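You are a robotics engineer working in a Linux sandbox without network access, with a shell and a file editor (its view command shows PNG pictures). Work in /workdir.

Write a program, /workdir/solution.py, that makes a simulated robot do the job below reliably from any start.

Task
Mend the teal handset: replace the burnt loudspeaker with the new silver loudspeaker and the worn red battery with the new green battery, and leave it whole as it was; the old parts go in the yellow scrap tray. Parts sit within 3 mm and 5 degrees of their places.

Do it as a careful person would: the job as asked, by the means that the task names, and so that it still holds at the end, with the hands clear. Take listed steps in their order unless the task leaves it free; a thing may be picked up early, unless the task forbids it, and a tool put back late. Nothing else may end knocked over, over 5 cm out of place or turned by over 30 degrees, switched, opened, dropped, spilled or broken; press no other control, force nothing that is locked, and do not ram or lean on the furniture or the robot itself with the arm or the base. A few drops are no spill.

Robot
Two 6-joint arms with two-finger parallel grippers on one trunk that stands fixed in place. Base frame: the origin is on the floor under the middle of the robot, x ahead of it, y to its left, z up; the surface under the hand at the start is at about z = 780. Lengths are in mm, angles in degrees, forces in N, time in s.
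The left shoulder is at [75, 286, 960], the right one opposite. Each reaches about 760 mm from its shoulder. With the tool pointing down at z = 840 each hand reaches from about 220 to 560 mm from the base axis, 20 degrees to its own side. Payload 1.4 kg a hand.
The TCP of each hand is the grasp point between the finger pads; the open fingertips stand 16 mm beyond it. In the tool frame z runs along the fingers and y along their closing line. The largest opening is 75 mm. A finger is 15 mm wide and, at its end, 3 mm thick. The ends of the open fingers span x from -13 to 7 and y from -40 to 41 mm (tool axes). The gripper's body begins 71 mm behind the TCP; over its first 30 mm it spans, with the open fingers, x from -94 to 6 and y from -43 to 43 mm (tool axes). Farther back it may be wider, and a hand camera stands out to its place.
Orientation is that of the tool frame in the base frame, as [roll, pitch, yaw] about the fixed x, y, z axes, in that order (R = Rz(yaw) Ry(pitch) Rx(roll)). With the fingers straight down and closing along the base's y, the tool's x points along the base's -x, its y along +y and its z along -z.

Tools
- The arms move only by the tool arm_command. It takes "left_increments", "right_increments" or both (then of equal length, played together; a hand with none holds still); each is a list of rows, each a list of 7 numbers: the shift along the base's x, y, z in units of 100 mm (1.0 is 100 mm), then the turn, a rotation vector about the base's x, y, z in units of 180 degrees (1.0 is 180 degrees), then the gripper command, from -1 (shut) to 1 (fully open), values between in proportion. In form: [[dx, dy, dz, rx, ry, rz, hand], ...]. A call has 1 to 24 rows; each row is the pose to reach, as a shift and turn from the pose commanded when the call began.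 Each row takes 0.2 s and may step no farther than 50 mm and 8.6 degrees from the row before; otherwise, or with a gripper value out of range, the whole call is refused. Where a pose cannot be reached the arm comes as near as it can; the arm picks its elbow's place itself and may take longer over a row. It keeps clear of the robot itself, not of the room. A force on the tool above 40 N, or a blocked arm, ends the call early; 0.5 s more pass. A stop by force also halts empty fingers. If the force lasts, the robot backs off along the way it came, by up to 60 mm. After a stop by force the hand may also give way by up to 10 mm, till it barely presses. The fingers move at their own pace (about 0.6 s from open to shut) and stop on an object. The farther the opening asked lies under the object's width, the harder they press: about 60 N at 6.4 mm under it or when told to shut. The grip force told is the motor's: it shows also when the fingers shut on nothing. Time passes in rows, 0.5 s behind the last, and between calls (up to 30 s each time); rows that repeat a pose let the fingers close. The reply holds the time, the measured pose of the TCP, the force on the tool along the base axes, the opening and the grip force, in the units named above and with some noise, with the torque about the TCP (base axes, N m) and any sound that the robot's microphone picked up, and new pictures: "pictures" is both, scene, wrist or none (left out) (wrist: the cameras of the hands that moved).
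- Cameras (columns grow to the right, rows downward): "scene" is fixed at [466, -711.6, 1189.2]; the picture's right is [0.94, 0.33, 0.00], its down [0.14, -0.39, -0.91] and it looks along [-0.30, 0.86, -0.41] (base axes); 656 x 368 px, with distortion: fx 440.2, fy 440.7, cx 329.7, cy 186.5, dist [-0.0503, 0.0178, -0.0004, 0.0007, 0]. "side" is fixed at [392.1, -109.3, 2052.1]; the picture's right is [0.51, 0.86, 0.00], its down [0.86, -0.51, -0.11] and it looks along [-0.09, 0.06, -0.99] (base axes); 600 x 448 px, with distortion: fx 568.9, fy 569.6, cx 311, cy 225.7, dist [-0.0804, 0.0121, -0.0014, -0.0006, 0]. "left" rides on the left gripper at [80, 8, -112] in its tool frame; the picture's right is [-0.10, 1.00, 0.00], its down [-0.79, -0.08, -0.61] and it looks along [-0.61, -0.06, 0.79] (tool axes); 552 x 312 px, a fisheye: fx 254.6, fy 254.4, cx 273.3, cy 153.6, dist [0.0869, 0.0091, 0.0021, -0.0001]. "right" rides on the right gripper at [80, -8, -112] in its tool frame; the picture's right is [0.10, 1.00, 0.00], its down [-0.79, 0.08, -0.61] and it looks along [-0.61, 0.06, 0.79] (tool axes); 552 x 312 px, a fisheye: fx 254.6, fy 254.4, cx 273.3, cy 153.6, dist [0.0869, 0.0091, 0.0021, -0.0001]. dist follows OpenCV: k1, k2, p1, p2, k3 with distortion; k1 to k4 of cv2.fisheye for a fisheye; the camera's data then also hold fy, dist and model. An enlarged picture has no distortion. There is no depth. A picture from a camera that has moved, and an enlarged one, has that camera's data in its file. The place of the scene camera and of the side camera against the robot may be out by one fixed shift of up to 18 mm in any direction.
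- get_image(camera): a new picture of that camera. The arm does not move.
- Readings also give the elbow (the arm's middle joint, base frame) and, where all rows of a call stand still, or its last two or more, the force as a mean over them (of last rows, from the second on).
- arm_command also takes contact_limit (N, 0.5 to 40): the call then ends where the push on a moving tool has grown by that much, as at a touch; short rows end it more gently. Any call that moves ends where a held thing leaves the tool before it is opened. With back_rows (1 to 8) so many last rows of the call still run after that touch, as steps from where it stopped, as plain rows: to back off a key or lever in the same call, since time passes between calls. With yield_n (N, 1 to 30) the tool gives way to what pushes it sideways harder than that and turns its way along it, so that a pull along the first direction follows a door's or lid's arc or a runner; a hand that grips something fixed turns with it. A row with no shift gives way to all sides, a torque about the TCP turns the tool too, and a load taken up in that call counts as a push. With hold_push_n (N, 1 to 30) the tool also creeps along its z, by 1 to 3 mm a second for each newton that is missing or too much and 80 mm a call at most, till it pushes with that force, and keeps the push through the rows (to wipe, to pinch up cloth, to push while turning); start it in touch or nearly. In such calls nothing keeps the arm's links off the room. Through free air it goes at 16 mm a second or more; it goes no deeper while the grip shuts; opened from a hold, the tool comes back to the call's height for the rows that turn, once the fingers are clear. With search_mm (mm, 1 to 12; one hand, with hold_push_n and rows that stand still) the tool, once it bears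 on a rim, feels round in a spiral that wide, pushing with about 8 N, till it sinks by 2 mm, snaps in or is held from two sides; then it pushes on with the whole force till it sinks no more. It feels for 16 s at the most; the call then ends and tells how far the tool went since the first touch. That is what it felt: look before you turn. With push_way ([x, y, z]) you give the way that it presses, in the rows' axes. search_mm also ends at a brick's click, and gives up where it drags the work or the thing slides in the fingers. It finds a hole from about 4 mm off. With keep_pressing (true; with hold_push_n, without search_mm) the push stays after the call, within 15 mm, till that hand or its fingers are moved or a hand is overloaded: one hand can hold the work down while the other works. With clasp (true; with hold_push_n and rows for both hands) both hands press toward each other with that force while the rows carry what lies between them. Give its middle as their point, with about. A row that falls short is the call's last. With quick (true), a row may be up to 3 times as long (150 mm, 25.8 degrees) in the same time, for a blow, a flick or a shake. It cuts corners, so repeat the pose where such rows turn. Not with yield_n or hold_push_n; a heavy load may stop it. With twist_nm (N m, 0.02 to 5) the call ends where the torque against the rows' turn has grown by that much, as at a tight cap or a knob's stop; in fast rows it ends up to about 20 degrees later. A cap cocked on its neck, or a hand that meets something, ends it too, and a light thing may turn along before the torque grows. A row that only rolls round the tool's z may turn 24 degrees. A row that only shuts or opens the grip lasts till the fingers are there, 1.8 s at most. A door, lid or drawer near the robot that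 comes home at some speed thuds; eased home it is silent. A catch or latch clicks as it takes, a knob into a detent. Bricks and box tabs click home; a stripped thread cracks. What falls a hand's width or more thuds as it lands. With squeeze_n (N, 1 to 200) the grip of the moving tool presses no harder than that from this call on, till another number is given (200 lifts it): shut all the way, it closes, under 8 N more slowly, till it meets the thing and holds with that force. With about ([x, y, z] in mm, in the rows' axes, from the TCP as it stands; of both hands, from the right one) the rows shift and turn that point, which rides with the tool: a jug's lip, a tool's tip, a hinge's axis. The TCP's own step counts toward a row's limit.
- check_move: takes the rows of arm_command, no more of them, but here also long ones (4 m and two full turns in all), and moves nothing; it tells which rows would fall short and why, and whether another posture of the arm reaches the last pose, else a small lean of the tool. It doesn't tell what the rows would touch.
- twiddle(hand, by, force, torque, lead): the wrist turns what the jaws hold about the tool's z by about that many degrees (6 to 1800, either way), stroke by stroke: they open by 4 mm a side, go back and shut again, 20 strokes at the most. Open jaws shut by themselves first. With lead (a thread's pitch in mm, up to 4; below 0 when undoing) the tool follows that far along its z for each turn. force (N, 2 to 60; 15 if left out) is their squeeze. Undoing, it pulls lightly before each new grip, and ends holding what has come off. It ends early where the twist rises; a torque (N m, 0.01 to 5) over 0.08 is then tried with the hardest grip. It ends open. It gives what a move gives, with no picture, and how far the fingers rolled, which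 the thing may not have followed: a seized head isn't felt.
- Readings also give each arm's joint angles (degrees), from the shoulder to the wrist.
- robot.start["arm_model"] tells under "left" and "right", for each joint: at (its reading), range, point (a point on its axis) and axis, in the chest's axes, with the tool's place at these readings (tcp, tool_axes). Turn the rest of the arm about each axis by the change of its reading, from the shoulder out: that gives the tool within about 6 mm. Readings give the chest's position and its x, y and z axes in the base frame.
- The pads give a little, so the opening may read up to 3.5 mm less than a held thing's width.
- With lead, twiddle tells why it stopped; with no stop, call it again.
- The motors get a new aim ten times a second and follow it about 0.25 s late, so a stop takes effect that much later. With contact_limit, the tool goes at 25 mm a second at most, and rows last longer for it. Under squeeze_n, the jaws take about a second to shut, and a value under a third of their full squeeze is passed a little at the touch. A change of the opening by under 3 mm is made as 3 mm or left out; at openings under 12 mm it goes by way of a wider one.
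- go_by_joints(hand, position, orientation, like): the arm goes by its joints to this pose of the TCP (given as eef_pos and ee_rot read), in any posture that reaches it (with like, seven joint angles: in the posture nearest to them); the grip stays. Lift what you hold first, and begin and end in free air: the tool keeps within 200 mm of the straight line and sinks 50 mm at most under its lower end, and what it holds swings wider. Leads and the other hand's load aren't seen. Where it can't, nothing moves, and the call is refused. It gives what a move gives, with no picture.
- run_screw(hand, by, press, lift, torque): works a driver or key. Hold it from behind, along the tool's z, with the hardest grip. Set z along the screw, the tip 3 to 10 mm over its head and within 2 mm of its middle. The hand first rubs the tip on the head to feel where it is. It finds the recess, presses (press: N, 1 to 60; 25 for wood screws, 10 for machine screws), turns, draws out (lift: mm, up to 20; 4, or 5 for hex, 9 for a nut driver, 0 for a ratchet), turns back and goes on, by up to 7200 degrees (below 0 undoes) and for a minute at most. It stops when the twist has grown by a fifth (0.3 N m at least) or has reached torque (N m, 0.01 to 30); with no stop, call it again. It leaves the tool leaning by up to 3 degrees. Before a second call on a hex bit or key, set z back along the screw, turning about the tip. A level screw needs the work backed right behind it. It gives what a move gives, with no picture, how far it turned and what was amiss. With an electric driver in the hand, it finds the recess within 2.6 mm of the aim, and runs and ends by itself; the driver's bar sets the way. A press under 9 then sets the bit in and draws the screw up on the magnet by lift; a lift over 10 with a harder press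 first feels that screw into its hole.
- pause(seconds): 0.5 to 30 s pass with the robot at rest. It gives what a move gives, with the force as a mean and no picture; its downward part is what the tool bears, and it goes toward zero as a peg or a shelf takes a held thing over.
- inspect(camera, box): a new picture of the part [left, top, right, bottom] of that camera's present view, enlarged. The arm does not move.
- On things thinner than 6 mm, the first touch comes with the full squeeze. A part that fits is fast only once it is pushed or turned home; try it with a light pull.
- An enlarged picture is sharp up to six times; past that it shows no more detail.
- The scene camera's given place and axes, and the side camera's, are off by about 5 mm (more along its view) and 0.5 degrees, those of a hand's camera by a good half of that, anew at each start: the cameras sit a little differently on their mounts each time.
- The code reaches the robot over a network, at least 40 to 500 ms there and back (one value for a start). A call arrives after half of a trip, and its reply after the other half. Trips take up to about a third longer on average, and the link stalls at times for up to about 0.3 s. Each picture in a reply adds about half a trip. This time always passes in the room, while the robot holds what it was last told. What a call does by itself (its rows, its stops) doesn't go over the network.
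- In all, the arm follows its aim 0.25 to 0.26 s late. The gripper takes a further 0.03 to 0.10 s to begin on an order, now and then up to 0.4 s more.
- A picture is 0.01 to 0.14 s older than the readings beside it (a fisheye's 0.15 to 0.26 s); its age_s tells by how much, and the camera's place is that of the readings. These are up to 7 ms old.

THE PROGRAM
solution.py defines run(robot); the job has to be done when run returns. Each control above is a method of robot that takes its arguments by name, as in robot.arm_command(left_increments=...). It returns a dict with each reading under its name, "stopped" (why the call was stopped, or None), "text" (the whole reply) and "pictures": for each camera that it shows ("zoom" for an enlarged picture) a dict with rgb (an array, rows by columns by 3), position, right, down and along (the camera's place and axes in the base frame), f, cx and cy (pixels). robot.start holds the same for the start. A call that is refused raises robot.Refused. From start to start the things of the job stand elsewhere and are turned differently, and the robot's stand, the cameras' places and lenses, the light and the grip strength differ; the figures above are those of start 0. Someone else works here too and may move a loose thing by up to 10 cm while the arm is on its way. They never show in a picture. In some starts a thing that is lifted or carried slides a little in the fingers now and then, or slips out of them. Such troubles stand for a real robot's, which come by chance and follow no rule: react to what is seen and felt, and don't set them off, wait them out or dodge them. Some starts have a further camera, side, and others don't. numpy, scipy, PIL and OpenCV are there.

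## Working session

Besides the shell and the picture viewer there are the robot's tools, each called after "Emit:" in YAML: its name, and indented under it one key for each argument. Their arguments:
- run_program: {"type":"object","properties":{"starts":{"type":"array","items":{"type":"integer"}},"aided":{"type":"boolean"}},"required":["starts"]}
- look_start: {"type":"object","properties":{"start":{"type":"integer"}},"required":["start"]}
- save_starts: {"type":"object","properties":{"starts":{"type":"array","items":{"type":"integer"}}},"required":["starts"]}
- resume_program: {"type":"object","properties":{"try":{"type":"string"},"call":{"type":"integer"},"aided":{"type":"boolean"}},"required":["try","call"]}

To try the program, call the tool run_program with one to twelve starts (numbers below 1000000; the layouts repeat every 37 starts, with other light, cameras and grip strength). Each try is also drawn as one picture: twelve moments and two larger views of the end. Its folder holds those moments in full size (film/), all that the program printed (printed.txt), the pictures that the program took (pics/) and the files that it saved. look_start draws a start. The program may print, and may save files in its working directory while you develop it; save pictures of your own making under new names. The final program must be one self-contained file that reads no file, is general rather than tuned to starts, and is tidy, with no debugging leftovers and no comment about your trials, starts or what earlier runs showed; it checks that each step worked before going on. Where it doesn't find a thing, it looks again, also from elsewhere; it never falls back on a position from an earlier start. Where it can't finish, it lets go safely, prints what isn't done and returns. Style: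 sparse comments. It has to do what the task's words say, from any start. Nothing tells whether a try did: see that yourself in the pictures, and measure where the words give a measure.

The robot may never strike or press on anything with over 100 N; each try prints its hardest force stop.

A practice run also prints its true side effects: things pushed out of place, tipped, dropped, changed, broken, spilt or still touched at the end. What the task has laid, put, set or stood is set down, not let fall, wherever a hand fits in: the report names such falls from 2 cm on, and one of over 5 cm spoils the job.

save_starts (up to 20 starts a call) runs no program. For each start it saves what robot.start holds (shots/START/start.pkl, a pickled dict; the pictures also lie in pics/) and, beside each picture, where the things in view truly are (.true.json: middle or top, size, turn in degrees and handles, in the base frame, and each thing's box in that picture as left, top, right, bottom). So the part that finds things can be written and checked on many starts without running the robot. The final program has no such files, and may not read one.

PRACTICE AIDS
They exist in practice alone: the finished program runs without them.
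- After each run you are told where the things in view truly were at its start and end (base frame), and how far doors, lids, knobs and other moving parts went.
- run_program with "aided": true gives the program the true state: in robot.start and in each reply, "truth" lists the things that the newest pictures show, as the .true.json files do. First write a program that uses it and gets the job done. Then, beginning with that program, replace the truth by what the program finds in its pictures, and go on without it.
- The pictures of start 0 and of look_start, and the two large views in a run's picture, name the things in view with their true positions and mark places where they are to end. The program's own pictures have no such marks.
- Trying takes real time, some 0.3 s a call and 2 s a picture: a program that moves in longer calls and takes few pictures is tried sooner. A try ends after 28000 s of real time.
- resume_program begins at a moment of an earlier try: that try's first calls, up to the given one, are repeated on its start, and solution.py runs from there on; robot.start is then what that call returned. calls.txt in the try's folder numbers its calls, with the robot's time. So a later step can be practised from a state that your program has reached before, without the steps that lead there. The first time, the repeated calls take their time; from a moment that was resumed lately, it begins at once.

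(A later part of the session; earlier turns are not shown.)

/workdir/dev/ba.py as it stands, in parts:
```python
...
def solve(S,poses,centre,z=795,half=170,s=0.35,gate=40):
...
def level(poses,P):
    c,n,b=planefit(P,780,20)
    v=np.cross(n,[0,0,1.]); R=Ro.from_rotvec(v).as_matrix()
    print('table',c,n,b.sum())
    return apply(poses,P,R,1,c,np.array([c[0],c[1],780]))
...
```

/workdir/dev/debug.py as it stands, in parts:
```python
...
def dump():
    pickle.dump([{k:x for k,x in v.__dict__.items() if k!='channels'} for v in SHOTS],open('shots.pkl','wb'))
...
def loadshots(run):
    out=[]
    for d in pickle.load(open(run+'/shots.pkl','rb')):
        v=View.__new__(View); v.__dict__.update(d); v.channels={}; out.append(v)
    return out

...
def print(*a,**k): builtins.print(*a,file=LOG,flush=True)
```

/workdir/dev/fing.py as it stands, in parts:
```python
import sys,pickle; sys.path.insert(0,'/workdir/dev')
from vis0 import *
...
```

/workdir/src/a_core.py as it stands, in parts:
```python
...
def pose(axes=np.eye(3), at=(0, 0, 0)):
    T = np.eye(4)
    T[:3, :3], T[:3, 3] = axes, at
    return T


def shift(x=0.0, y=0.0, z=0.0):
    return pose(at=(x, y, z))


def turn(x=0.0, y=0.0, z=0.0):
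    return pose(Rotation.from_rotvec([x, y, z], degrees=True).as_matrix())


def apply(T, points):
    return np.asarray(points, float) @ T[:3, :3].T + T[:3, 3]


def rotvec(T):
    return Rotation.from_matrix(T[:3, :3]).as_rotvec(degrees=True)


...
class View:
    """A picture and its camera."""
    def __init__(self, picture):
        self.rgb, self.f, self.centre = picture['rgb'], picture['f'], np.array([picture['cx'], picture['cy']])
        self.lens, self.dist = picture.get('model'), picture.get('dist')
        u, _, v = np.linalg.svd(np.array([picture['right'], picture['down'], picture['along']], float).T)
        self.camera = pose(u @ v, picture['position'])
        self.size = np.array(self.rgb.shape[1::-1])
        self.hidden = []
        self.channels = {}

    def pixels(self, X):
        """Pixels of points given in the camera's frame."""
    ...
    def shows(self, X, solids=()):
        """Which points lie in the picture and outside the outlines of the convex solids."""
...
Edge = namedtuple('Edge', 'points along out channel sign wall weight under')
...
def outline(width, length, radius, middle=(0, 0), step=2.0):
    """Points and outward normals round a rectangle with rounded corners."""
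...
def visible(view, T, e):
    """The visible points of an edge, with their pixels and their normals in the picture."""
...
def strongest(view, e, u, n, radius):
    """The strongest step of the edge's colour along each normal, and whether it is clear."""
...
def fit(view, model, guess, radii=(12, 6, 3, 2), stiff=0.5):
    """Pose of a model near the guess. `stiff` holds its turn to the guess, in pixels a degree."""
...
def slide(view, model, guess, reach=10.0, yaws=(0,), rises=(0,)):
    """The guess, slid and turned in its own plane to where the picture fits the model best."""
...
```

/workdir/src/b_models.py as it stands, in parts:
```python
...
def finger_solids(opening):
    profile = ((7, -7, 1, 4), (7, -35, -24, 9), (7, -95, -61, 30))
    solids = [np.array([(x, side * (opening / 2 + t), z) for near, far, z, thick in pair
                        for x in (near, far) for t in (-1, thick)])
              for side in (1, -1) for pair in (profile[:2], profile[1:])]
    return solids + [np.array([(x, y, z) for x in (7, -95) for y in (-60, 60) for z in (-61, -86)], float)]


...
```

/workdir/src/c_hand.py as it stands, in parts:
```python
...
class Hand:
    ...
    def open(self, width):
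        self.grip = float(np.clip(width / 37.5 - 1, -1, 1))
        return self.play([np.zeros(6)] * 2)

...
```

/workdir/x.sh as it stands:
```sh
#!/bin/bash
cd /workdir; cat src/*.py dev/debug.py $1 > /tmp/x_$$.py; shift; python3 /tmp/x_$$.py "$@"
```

View /workdir/pics/m1.png

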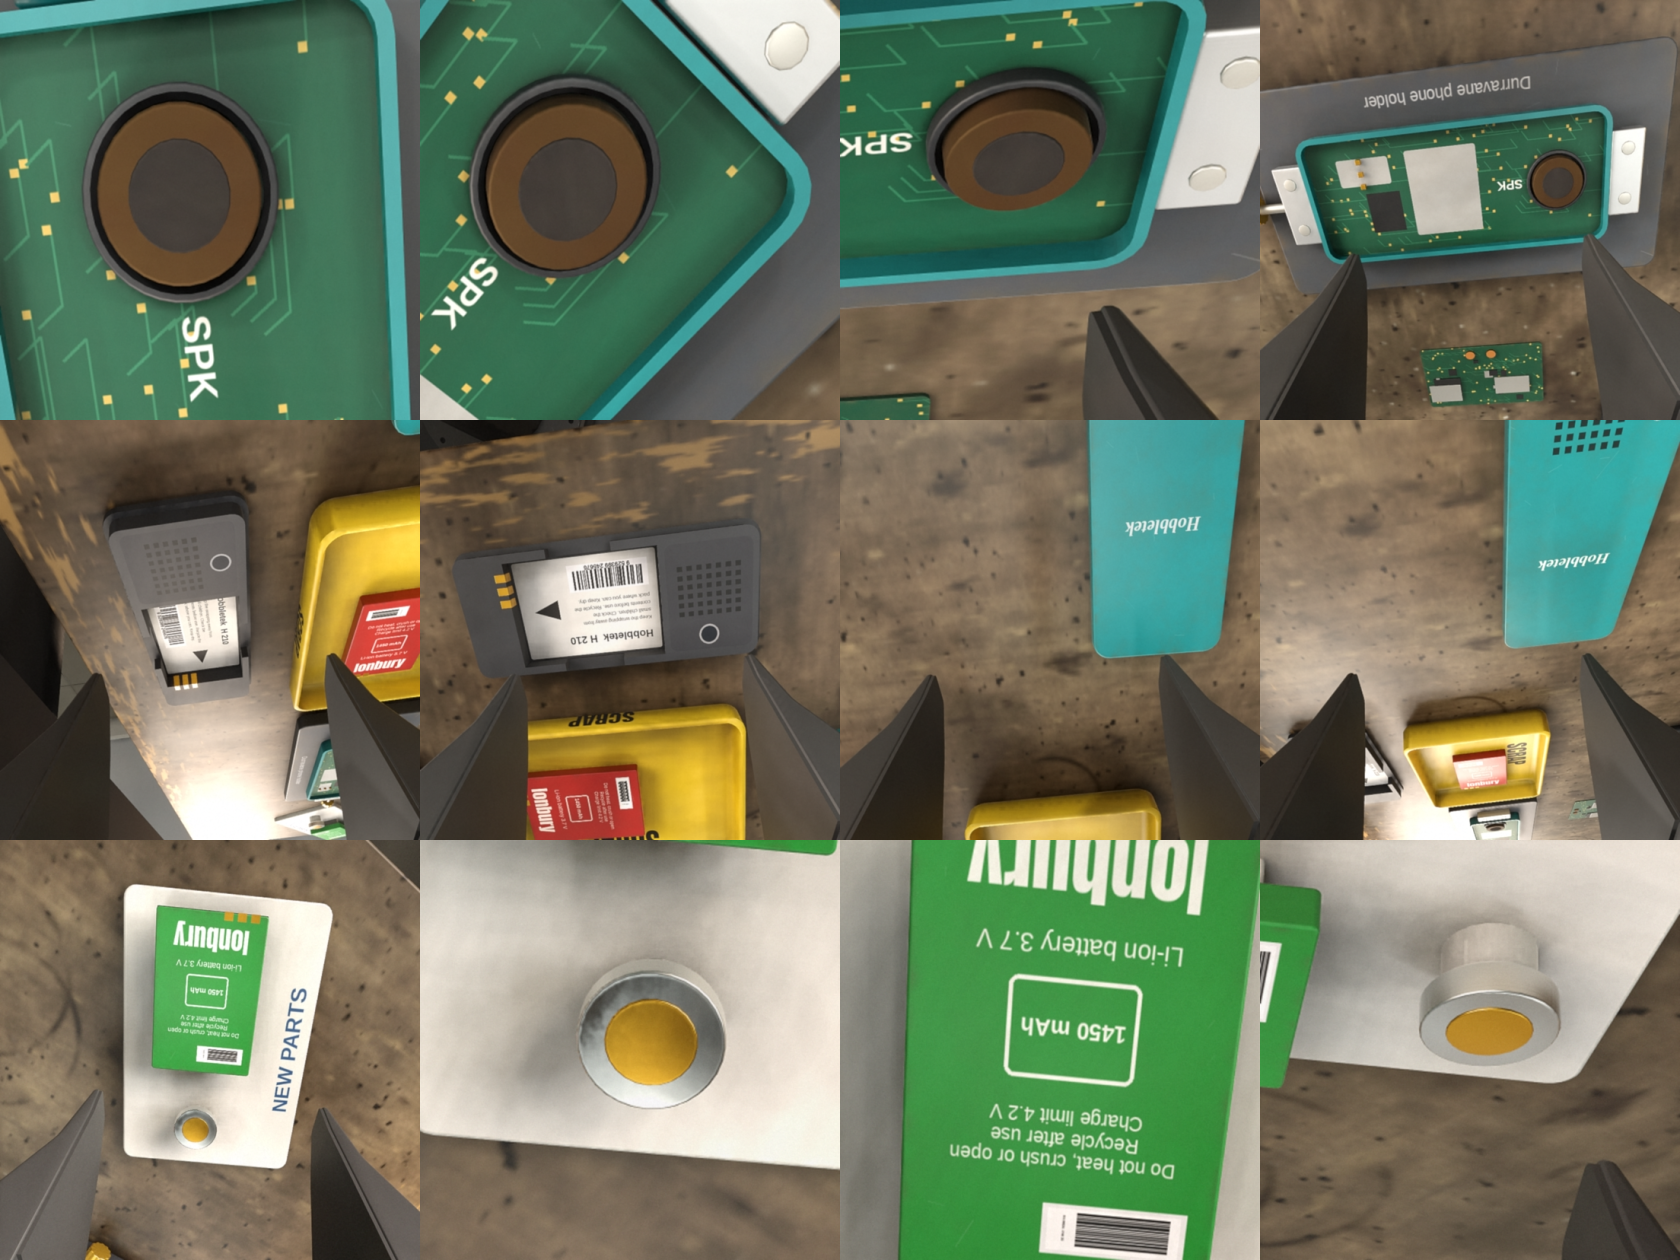

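```bash
cd /workdir && cat > dev/m0.py <<'EOF'
sys.path.insert(0,'/workdir/dev'); import ba
from scipy.optimize import least_squares
def bundle(S,centre,z=795,half=140):
    W=[v for v in S if v.kind=='w']
    D=[dict(rgb=v.rgb,f=v.f,cx=v.centre[0],cy=v.centre[1]) for v in W]
    poses=[(v.camera[:3,:3].T,v.camera[:3,3]) for v in W]
    for gate in (40,25):
        poses,P=ba.solve(D,poses,centre,z=z,half=half,gate=gate); poses,P=ba.level(poses,P)
    h,b=np.histogram(P[:,2],np.arange(775,820,.5)); print([(float(x),int(y)) for x,y in zip(b,h) if y>2])
    k=-1
    for v in S:
        if v.kind=='w': k+=1; C,pos=poses[k]; E=pose(C.T,pos)@inv(v.camera)
        v.W=E@v.camera
def measure(V,x0,ch,sign=1,free='111111',wall=0,where=None,rad=4,step=1.5,name='',under=(),round_=False):
    """x = width,length,r,cx,cy,z ; V: views with .T (cam<-obj)"""
    x=np.array(x0,float); free=np.array([c=='1' for c in free]); P0,N=outline(*x[:3],(0,0),step); a,b,r=x[:3]
    core=P0-N*r; core/=np.maximum([a/2-r,b/2-r],1e-9)
    def pts(x):
        if round_: return np.insert(N*x[0]/2+x[3:5],2,x[5],axis=1)
        return np.insert(core*[x[0]/2-x[2],x[1]/2-x[2]]+N*x[2]+x[3:5],2,x[5],axis=1)
    N3=np.insert(N,2,0,axis=1)
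    for rr in (rad,rad/2+1,2):
        obs=[]
        for v in V:
            P=pts(x); keep=wall*((inv(v.T)[:3,3]-P)*N3).sum(1)>=0; keep&=v.shows(apply(v.T,P),[apply(v.T,s) for s in under])
            if where: keep&=where(P[:,0],P[:,1])
            if not keep.any(): continue
            e=Edge(P[keep],np.cross([0,0,1],N3[keep]),N3[keep],ch,sign,0,1,()); _,u,n=visible(v,v.T,e)
            q,ok=strongest(v,e,u,n,rr*max(1,v.f/500)); obs.append((v,keep,q,n,ok))
        def res(y):
            z=x.copy(); z[free]=y; P=pts(z)
            return np.concatenate([((v.pixels(apply(v.T,P[k]))-q)*n).sum(1)[ok]/max(1,v.f/700) for v,k,q,n,ok in obs])
        s=least_squares(res,x[free],loss='cauchy',f_scale=.3); x[free]=s.x
    print(name,ch,wall,x,'n',len(s.fun),'med',round(np.median(abs(s.fun)),2)); return x
def orth(v,z,xr,yr,s=.15,grid=10):
    A=np.array([[0,s,xr[0]],[s,0,yr[0]],[0,0,z],[0,0,1]],float); K=np.array([[v.f,0,v.centre[0]],[0,v.f,v.centre[1]],[0,0,1]])
    im=cv2.warpPerspective(v.rgb,K@v.T[:3]@A,(int((yr[1]-yr[0])/s),int((xr[1]-xr[0])/s)),flags=cv2.INTER_CUBIC|cv2.WARP_INVERSE_MAP)[...,::-1].copy()
    for x in np.arange(np.ceil(xr[0]/grid)*grid,xr[1],grid):
        r=int(round((x-xr[0])/s)); cv2.putText(im,str(int(x)),(2,r+4),0,.4,(0,255,255),1)
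        for y in np.arange(np.ceil(yr[0]/grid)*grid,yr[1],grid):
            u=int(round((y-yr[0])/s)); cv2.drawMarker(im,(u,r),(0,0,255),0,5,1); cv2.putText(im,str(int(y)),(u-8,12),0,.4,(0,255,255),1)
    return im
def place(S,model,O,scale=1,reach=18):
    VERB[0]=0; out=[]
    for v in S:
        v.hidden=[apply(inv(v.camera)@v.pose,s) for s in finger_solids(v.opening+4)]
        v.W=v.W.copy(); v.W[:3,3]=(v.W[:3,3]-[O[0,3],O[1,3],780])*scale+[O[0,3],O[1,3],780]
        if v.kind!='w': continue
        g=v.camera@inv(v.W)@O; r=fit(v,model,slide(v,model,g,reach,(-3,0,3)),(8,5,3,2),stiff=5); Q=v.W@inv(v.camera)@r.pose
        a=np.r_[apply(Q,[0,0,25]),rotvec(Q)]; print(a,round(r.share,2),r.count); out.append(a)
    a=np.median(out,0); O=shift(a[0],a[1],O[2,3])@turn(z=a[5])
    for v in S: v.T=inv(v.W)@O
    return O
def save(S,f): pickle.dump([{k:x for k,x in v.__dict__.items() if k!='channels'} for v in S],open(f,'wb'))
def load(f):
    out=[]
    for d in pickle.load(open(f,'rb')):
        v=View.__new__(View); v.__dict__.update(d); v.channels={}; out.append(v)
    return out
EOF
cat dev/m0.py > /tmp/a.py; cat >> /tmp/a.py <<'EOF'
A=loadshots('runs/022_start0')
for tag,c in (('body',(364,13)),('frame',(258,213)),('spares',(373,-225)),('tray',(359,203))):
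    S=[v for v in A if v.tag==tag]
    try: bundle(S,c); save(S,f'pics/{tag}.pkl')
    except Exception as e: print(tag,e)
EOF
./x.sh /tmp/a.py
```

```text
tracks 565 median err 0.09404190150627253 per cam [304 263 431 404 328 373]
table [427.75   1.71 785.55] [ 0.03 -0.04  1.  ] 201
tracks 520 median err 0.09037504925010831 per cam [285 246 402 376 314 356]
table [423.02   5.45 787.54] [-0. -0.  1.] 187
[(779.5, 100), (780.0, 87), (780.5, 22), (781.0, 18), (781.5, 7), (791.0, 69), (796.0, 177), (796.5, 4), (797.0, 4)]
tracks 446 median err 0.12563498357348324 per cam [238 207 349 352 290 218]
table [265.69 210.85 793.17] [-0.03 -0.05  1.  ] 196
tracks 428 median err 0.11987091980832482 per cam [221 200 320 336 272 208]
table [263.97 215.61 793.7 ] [-0.01 -0.02  1.  ] 201
[(775.0, 5), (775.5, 6), (778.5, 10), (779.0, 57), (779.5, 99), (780.0, 102), (780.5, 26), (781.0, 14), (786.5, 5), (787.0, 16), (787.5, 5), (788.0, 6)]
tracks 639 median err 0.13910322110102397 per cam [393 402 456 439 406 420]
table [ 389.91 -208.53  789.11] [0.02 0.01 1.  ] 351
tracks 634 median err 0.13811955116882282 per cam [395 403 455 442 405 403]
table [ 386.46 -214.47  789.53] [-0.01  0.    1.  ] 359
[(779.5, 199), (780.0, 160), (785.0, 59), (785.5, 35), (798.0, 6), (798.5, 136)]
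tracks 319 median err 0.10662719060225065 per cam [278 255 280 255]
table [433.47 221.38 787.84] [ 0.03 -0.03  1.  ] 155
tracks 309 median err 0.10162659687466334 per cam [269 252 264 251]
table [429.37 225.16 789.98] [-0.01 -0.    1.  ] 149
[(779.5, 80), (780.0, 69), (783.0, 10), (783.5, 11), (784.0, 14), (789.5, 83), (790.0, 32)]
```

```bash
cd /workdir && ls . src dev pics runs | head -150 && cat src/a_core.py
```

```text
.:
__pycache__
b.sh
camtool.py
dev
mont.py
ov.py
pics
runs
shots
solution.py
src
start0
x.sh

dev:
align.py
ba.py
ba2.py
debug.py
e1.py
e10.py
e2.py
e3.py
e4.py
e5.py
e6.py
e7.py
e8.py
e9.py
fing.py
fing2.py
k2.py
k3.py
kin.py
lib0.py
m0.py
meas.py
orth.py
t1.py
t2.py
t3.py
t4.py
t5.py
t6.py
vis0.py

pics:
body.pkl
fing.pkl
frame.pkl
m1.png
m2.png
o0left.jpg
o0right.jpg
o4left.jpg
o4right.jpg
o6left.jpg
o6right.jpg
spares.pkl
tray.pkl

runs:
002_start0
003_start0
004_start0
005_start0
007_start0
008_start0
009_start0
010_start0
011_start0
012_start0
013_start0
014_start0
015_start0
016_start0
017_start0
018_start0
019_start0
019_start4
019_start6
020_start0
020_start4
020_start6
021_start0
022_start0

src:
a_core.py
b_models.py
c_hand.py
"""Replace the loudspeaker and the battery of the teal handset.

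Poses are 4 x 4 matrices in mm. Every part is modelled where it sits in the handset: the origin is on
the table under the holder's middle, y runs towards the loudspeaker and z up. A hand's readings are
some millimetres and degrees off, so each hand steers by what its own camera sees of a thing.
"""
from collections import namedtuple

import cv2
import numpy as np
from numpy.linalg import inv, norm
from scipy.ndimage import gaussian_filter1d
from scipy.spatial.transform import Rotation

TABLE = 780.0


class Trouble(Exception):
    """A step that did not work."""


# ---------------------------------------------------------------- geometry

def pose(axes=np.eye(3), at=(0, 0, 0)):
    T = np.eye(4)
    T[:3, :3], T[:3, 3] = axes, at
    return T


def shift(x=0.0, y=0.0, z=0.0):
    return pose(at=(x, y, z))


def turn(x=0.0, y=0.0, z=0.0):
    return pose(Rotation.from_rotvec([x, y, z], degrees=True).as_matrix())


def apply(T, points):
    return np.asarray(points, float) @ T[:3, :3].T + T[:3, 3]


def rotvec(T):
    return Rotation.from_matrix(T[:3, :3]).as_rotvec(degrees=True)


def yaw_of(T):
    return np.degrees(np.arctan2(T[1, 0], T[0, 0]))


def difference(start, end):
    """Shift and turn from one pose to another, along and about the base's axes."""
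    return np.r_[end[:3, 3] - start[:3, 3], rotvec(end @ inv(start))]


def moved(start, way):
    return pose((turn(*way[3:]) @ start)[:3, :3], start[:3, 3] + way[:3])


DOWN = turn(y=180)


# ---------------------------------------------------------------- pictures

COLOURS = {
    'teal': (-1.0, 0.5, 0.5), 'green': (-0.6, 1.2, -0.6), 'red': (1.0, -0.5, -0.5),
    'gold': (0.5, 0.5, -1.0), 'light': (0.33, 0.33, 0.33), 'dim': (1.0, 1.0, 1.0),
}


class View:
    """A picture and its camera."""

    def __init__(self, picture):
        self.rgb, self.f, self.centre = picture['rgb'], picture['f'], np.array([picture['cx'], picture['cy']])
        self.lens, self.dist = picture.get('model'), picture.get('dist')
        u, _, v = np.linalg.svd(np.array([picture['right'], picture['down'], picture['along']], float).T)
        self.camera = pose(u @ v, picture['position'])
        self.size = np.array(self.rgb.shape[1::-1])
        self.hidden = []
        self.channels = {}

    def pixels(self, X):
        """Pixels of points given in the camera's frame."""
        if self.dist is None:
            return X[:, :2] / X[:, 2:] * self.f + self.centre
        k, r = self.dist, np.maximum(norm(X[:, :2], axis=1), 1e-9)
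        angle = np.arctan2(r, X[:, 2])
        if self.lens == 'fisheye':
            radius = angle * (1 + k[0] * angle ** 2 + k[1] * angle ** 4)
        else:
            t = np.tan(np.minimum(angle, 1.1))
            radius = t * (1 + k[0] * t ** 2 + k[1] * t ** 4)
        return X[:, :2] * (radius / r)[:, None] * self.f + self.centre

    def channel(self, name):
        if name not in self.channels:
            rgb = cv2.GaussianBlur(self.rgb.astype(np.float32), (0, 0), 0.7)
            if name == 'steel':
                self.channels[name] = 5 * (rgb[..., 2] - rgb[..., 0]) / (rgb[..., 2] + rgb[..., 0] + 20)
            else:
                self.channels[name] = rgb @ np.float32(COLOURS[name]) / 100
        return self.channels[name]

    def sample(self, name, u):
        u = u.astype(np.float32)
        return cv2.remap(self.channel(name), u[..., 0], u[..., 1], cv2.INTER_LINEAR, borderMode=cv2.BORDER_REPLICATE)

    def shows(self, X, solids=()):
        """Which points lie in the picture and outside the outlines of the convex solids."""
        mask = np.zeros(self.rgb.shape[:2], np.uint8)
        for solid in list(solids) + self.hidden:
            solid = solid[solid[:, 2] > 5]
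            if len(solid) > 2:
                hull = cv2.convexHull(self.pixels(solid).clip(-2e4, 2e4).astype(np.int32))
                cv2.fillConvexPoly(mask, hull, 1)
                cv2.polylines(mask, [hull], True, 1, 6)
        u = self.pixels(X)
        seen = (u > 3).all(1) & (u < self.size - 4).all(1) & (X[:, 2] > 10)
        seen[seen] = mask[u[seen, 1].astype(int), u[seen, 0].astype(int)] == 0
        return seen


# ---------------------------------------------------------------- fitting edges

# The colour channel falls (sign 1) or rises (sign -1) along `out`. `wall` keeps only the points whose
# wall faces the camera (1) or faces away (-1); `under` are solids of the same model that hide them.
Edge = namedtuple('Edge', 'points along out channel sign wall weight under')
Fit = namedtuple('Fit', 'pose share count')


def outline(width, length, radius, middle=(0, 0), step=2.0):
    """Points and outward normals round a rectangle with rounded corners."""
    points, normals = [], []
    for k, corner in enumerate(((1, 1), (-1, 1), (-1, -1), (1, -1))):
        n = np.array([np.cos(k * np.pi / 2), np.sin(k * np.pi / 2)])
        reach, half = (width / 2, length / 2 - radius) if k % 2 == 0 else (length / 2, width / 2 - radius)
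        count = int(2 * half / step + 0.5)
        for s in (np.arange(count) + 0.5) / max(count, 1):
            points.append(n * reach + np.array([-n[1], n[0]]) * (2 * s - 1) * half)
            normals.append(n)
        count = int(radius * np.pi / 2 / step + 0.5)
        for s in (np.arange(count) + 0.5) / max(count, 1):
            n = np.array([np.cos((k + s) * np.pi / 2), np.sin((k + s) * np.pi / 2)])
            points.append(np.multiply(corner, (width / 2 - radius, length / 2 - radius)) + radius * n)
            normals.append(n)
    return np.array(points) + middle, np.array(normals)


def circle(diameter, middle=(0, 0), step=1.5):
    return outline(diameter, diameter, diameter / 2, middle, step)


def joined(outlines):
    return tuple(np.concatenate(column) for column in zip(*outlines))


def edge(shape, z, channel, sign=1, wall=0, weight=1.0, where=None, under=()):
    points, normals = shape
    keep = slice(None) if where is None else where(*points.T)
    points, normals = np.insert(points[keep], 2, z, axis=1), np.insert(normals[keep], 2, 0, axis=1)
    return Edge(points, np.cross([0, 0, 1], normals), normals, channel, sign, wall, weight, under)


def prism(width, length, radius, bottom, top, middle=(0, 0)):
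    points = outline(width, length, radius, middle, 3)[0]
    return np.concatenate([np.insert(points, 2, z, axis=1) for z in (bottom, top)])


def visible(view, T, e):
    """The visible points of an edge, with their pixels and their normals in the picture."""
    keep = e.wall * ((inv(T)[:3, 3] - e.points) * e.out).sum(1) >= 0
    keep &= view.shows(apply(T, e.points), [apply(T, solid) for solid in e.under])
    points = e.points[keep]
    u = view.pixels(apply(T, points))
    n = (view.pixels(apply(T, points + 0.1 * e.along[keep])) - u)[:, ::-1] * [1, -1]
    n *= np.sign(((view.pixels(apply(T, points + 0.1 * e.out[keep])) - u) * n).sum(1))[:, None]
    return points, u, n / np.maximum(norm(n, axis=1), 1e-9)[:, None]


def strongest(view, e, u, n, radius):
    """The strongest step of the edge's colour along each normal, and whether it is clear."""
    s = np.arange(-radius - 2, radius + 2.01, 0.5)
    grid, side = u[:, None] + n[:, None] * s[None, :, None], (n[:, ::-1] * [1, -1])[:, None]
    profile = sum(view.sample(e.channel, grid + k * side) for k in (-1.5, 0, 1.5)) / 3
    step = -2 * e.sign * gaussian_filter1d(profile, 1.5, axis=1, order=1)
    k, i = step[:, 4:-4].argmax(1) + 4, np.arange(len(u))
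    a, b, c = step[i, k - 1], step[i, k], step[i, k + 1]
    offset = s[k] + 0.25 * (a - c) / np.minimum(a - 2 * b + c, -1e-6)
    return u + n * offset.clip(-radius, radius)[:, None], (b > 0.035) & (abs(offset) < radius)


def fit(view, model, guess, radii=(12, 6, 3, 2), stiff=0.5):
    """Pose of a model near the guess. `stiff` holds its turn to the guess, in pixels a degree."""
    T = first = inv(view.camera) @ guess
    prior = np.repeat([(57.3 * stiff) ** 2, 0.0025], 3)
    for radius in radii:
        rows = []
        for e in model:
            points, u, n = visible(view, T, e)
            if len(points):
                found, clear = strongest(view, e, u, n, radius)
                rows.append((points, found, n, clear * e.weight))
        if not rows:
            return Fit(guess, 0.0, 0)
        points, found, n, weight = (np.concatenate(column) for column in zip(*rows))
        for k in range(8):
            X = apply(T, points)
            middle, miss = X.mean(0), ((view.pixels(X) - found) * n).sum(1)
            J = np.c_[n / X[:, 2:], -(n * X[:, :2]).sum(1) / X[:, 2] ** 2] * view.f
            J = np.c_[np.cross(X - middle, J), J]
            w = weight / (1 + (miss / max(0.8, radius / (1.5 + 0.5 * k))) ** 2) ** 2
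            away = np.r_[np.radians(rotvec(T @ inv(first))), middle - apply(first, points).mean(0)]
            d = -np.linalg.solve(J.T @ (J * w[:, None]) + np.diag(prior), J.T @ (w * miss) + prior * away)
            T = shift(*(middle + d[3:])) @ turn(*np.degrees(d[:3])) @ shift(*-middle) @ T
    good = (weight > 0) & (abs(miss) < 1.3)
    return Fit(view.camera @ T, good.mean(), int(good.sum()))


def slide(view, model, guess, reach=10.0, yaws=(0,), rises=(0,)):
    """The guess, slid and turned in its own plane to where the picture fits the model best."""
    steps = np.arange(-reach, reach + 0.1, 0.8)
    moves = np.stack(np.meshgrid(steps, steps), -1).reshape(-1, 2)
    best = (-1.0, guess)
    for yaw in yaws:
        for rise in rises:
            T = inv(view.camera) @ guess @ shift(z=rise) @ turn(z=yaw)
            score = np.zeros(len(moves))
            for e in model:
                points, _, n = (column[::2] for column in visible(view, T, e))
                if len(points):
                    X = apply(T, points)[None] + (moves @ T[:3, :2].T)[:, None]
                    u = view.pixels(X.reshape(-1, 3)).reshape(len(moves), -1, 2)
                    step = e.sign * (view.sample(e.channel, u - 2 * n) - view.sample(e.channel, u + 2 * n))
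                    score += e.weight * step.clip(-0.1, 0.3).sum(1)
            k = score.argmax()
            if score[k] > best[0]:
                best = (score[k], view.camera @ T @ shift(*moves[k]))
    return best[1]
```

```bash
cd /workdir && cat src/b_models.py src/c_hand.py
```

```text
# ---------------------------------------------------------------- models

def holder_edges(under):
    jaws = outline(33.4, 152.6, 0.3, step=1)
    return [
        edge(jaws, 18.7, 'light', wall=-1, where=lambda x, y: abs(y) > 65, under=under),
        edge(jaws, 17.8, 'light', wall=1, weight=0.3, where=lambda x, y: (abs(y) > 65) & (abs(x) > 5), under=under),
        edge(outline(92, 176.2, 6.5, step=3), 11.2, 'steel', wall=-1, weight=0.3,
             where=lambda x, y: (y > 0) | (abs(x) > 9), under=under),
        edge(outline(53.8, 126, 7), 12.8, 'teal', wall=1, weight=0.5, where=lambda x, y: abs(x) > 19),
    ]


def pad_edges(opening):
    """The outline of the two fingertips against the teal cover, in the frame of their flat ends."""
    points, along, out = [], [], []
    for side in (1, -1):
        y = side * opening / 2
        for a, b, n, count in (((4.5, y, 0), (-4.5, y, 0), (0, -side, 0), 10),
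                               ((-6.5, y, -1), (-14, y, -7.5), (0, -side, 0), 6),
                               ((5.3, y + 0.4 * side, 0), (5.3, y + 0.9 * side, 0), (1, 0, 1), 3),
                               ((5.7, y + 1.7 * side, 0.25), (5.7, y + 2.2 * side, 0.25), (1, 0, 1), 3)):
            points += list(np.linspace(a, b, count))
            along += [np.subtract(b, a)] * count
            out += [n] * count
    return [Edge(np.array(points), np.array(along), np.array(out, float), 'teal', -1, 0, 1.0, ())]


def finger_solids(opening):
    profile = ((7, -7, 1, 4), (7, -35, -24, 9), (7, -95, -61, 30))
    solids = [np.array([(x, side * (opening / 2 + t), z) for near, far, z, thick in pair
                        for x in (near, far) for t in (-1, thick)])
              for side in (1, -1) for pair in (profile[:2], profile[1:])]
    return solids + [np.array([(x, y, z) for x in (7, -95) for y in (-60, 60) for z in (-61, -86)], float)]


COVER_SOLID = prism(55, 126.4, 7, 24, 33)
FRAME_SOLID = np.r_[prism(54, 126, 7, 21, 23), prism(49.4, 121, 6, 23, 31)]
BODY_SOLID = prism(54, 126, 7, 12, 21)

COVER = [edge(outline(55, 126.3, 7), 32.5, 'teal', wall=-1)]
GRILLE = joined([outline(1.95, 2.1, 0, (-11.8 + 3.48 * i, 29.5 + 3.78 * j)) for i in range(6) for j in range(7)])
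CONTACTS = joined([outline(3, 4.2, 0, (x, -41.9), 1.2) for x in (-16, -11, -6)])
FRAME = [
    edge(GRILLE, 31, 'dim', sign=-1, weight=0.3),
    edge(circle(8.2, (14.4, 40.3)), 31, 'light'),
    edge(CONTACTS, 31, 'gold', where=lambda x, y: y < -40),
]


def battery_edges(colour):
    return [edge(outline(41.6, 60.1, 1.7, (0, -9.1)), 28.7, colour, wall=-1)]


CLOSED = holder_edges([BODY_SOLID, COVER_SOLID]) + COVER
FRAMED = holder_edges([BODY_SOLID, FRAME_SOLID]) + FRAME
BARE = holder_edges([BODY_SOLID])


# ---------------------------------------------------------------- hands

class Hand:
    """One arm. Its `pose` is that of the middle between the fingers' flat ends."""

    def __init__(self, robot, side):
        self.robot, self.side = robot, side
        self.yaw = -90 if side == 'left' else 90
        self.tip = shift(z=16)
        self.grip = 1.0
        self.read(robot.start)
        self.aim, self.samples = self.tool, 1
        self.joints = robot.start['arm_model'][side]
        self.chest = np.array(robot.start['chest position'])
        self.eye = View(robot.start['pictures'][side])
        self.mount = inv(self.tool) @ self.eye.camera

    def read(self, reply):
        self.reply = reply
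        axes = Rotation.from_euler('xyz', reply[self.side + '_ee_rot'], degrees=True).as_matrix()
        self.tool = pose(axes, reply[self.side + '_eef_pos'])
        self.force = np.array(reply[self.side + '_wrist_force'])
        self.opening = reply[self.side + '_opening']
        return reply

    @property
    def pose(self):
        return self.tool @ self.tip

    def play(self, rows, **options):
        """Rows of shift (mm) and turn (degrees) from the pose commanded now."""
        sent = [[float(v) for v in (*np.divide(row[:3], 100), *np.divide(row[3:], 180), self.grip)] for row in rows]
        reply = self.read(self.robot.arm_command(**{self.side + '_increments': sent}, **options))
        if reply['stopped'] or 'hold_push_n' in options or 'out of reach' in reply['text']:
            self.aim, self.samples = self.tool, 0
        else:
            self.aim = moved(self.aim, rows[-1])
        return reply

    def move(self, goal, step=35.0, rest=0, **options):
        """Go through free air. The joints stick and slip, so the commanded pose is averaged over moves."""
        way = difference(self.aim, goal @ inv(self.tip))
        count = int(np.clip(np.ceil(max(norm(way[:3]) / step, norm(way[3:]) / 7.5)), 1, 24 - rest))
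        reply = self.play([way * min(1, (k + 1) / count) for k in range(count + rest)], **options)
        lag = difference(self.aim, self.tool)
        self.samples = 1 if norm(lag[:3]) > 5 else min(self.samples + 1, 3)
        self.aim = moved(self.aim, lag / self.samples)
        return reply

    def open(self, width):
        self.grip = float(np.clip(width / 37.5 - 1, -1, 1))
        return self.play([np.zeros(6)] * 2)

    def shut(self, force):
        self.grip = -1.0
        return self.play([np.zeros(6)] * 3, squeeze_n=force)

    def look(self, points, margin=12):
        """An enlarged picture of these points, with the fingers marked as hiding what is behind them."""
        u = self.eye.pixels(apply(inv(self.tool @ self.mount), points))
        low = np.clip(u.min(0) - margin, 0, self.eye.size - 40)
        high = np.clip(u.max(0) + margin, low + 40, self.eye.size)
        view = View(self.robot.inspect(camera=self.side, box=[float(v) for v in (*low, *high)])['pictures']['zoom'])
        view.hidden = [apply(inv(view.camera) @ self.pose, solid) for solid in finger_solids(self.opening)]
        return view

    def grasp(self, y, z, lean, yaw=0):
        """Pose of the fingers across a part, with their lowest corner at z."""
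        return shift(0, y, z + 5.3 * abs(np.sin(np.radians(lean)))) @ turn(z=self.yaw + yaw) @ DOWN @ turn(y=-lean)

    def reaches(self, goal, spare=4.0):
        """Whether the joints can take this pose with some degrees to spare."""
        used = [j for j, (low, high) in enumerate(self.joints['range']) if high > low]
        axes, points, at, limits = (np.array(self.joints[key], float)[used] for key in ('axis', 'point', 'at', 'range'))
        rest = pose(np.transpose(self.joints['tool_axes']), self.joints['tcp'])
        goal = shift(*-self.chest) @ goal @ inv(self.tip)
        q = at.copy()
        for _ in range(60):
            T, lines = np.eye(4), []
            for axis, point, angle in zip(axes, points, q - at):
                lines.append((T[:3, :3] @ axis, apply(T, point)))
                T = T @ shift(*point) @ turn(*axis * angle) @ shift(*-point)
            T = T @ rest
            miss = np.r_[goal[:3, 3] - T[:3, 3], 3 * rotvec(goal @ inv(T))]
            if norm(miss) < 0.5:
                return bool((q > limits[:, 0] + spare).all() and (q < limits[:, 1] - spare).all())
            J = np.array([np.r_[np.radians(np.cross(axis, T[:3, 3] - point)), 3 * axis] for axis, point in lines]).T
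            q = q + np.linalg.solve(J.T @ J + 0.05 * np.eye(len(q)), J.T @ miss).clip(-15, 15)
        return False

    def lean_for(self, *places, height=40):
        """The least lean with which a part can be taken or set at all these places, and lifted."""
        for lean in range(0, 40, 2):
            if all(self.reaches(shift(z=h) @ place @ self.grasp(0, 0, lean)) for place in places for h in (0, height)):
                return lean
        return None
```

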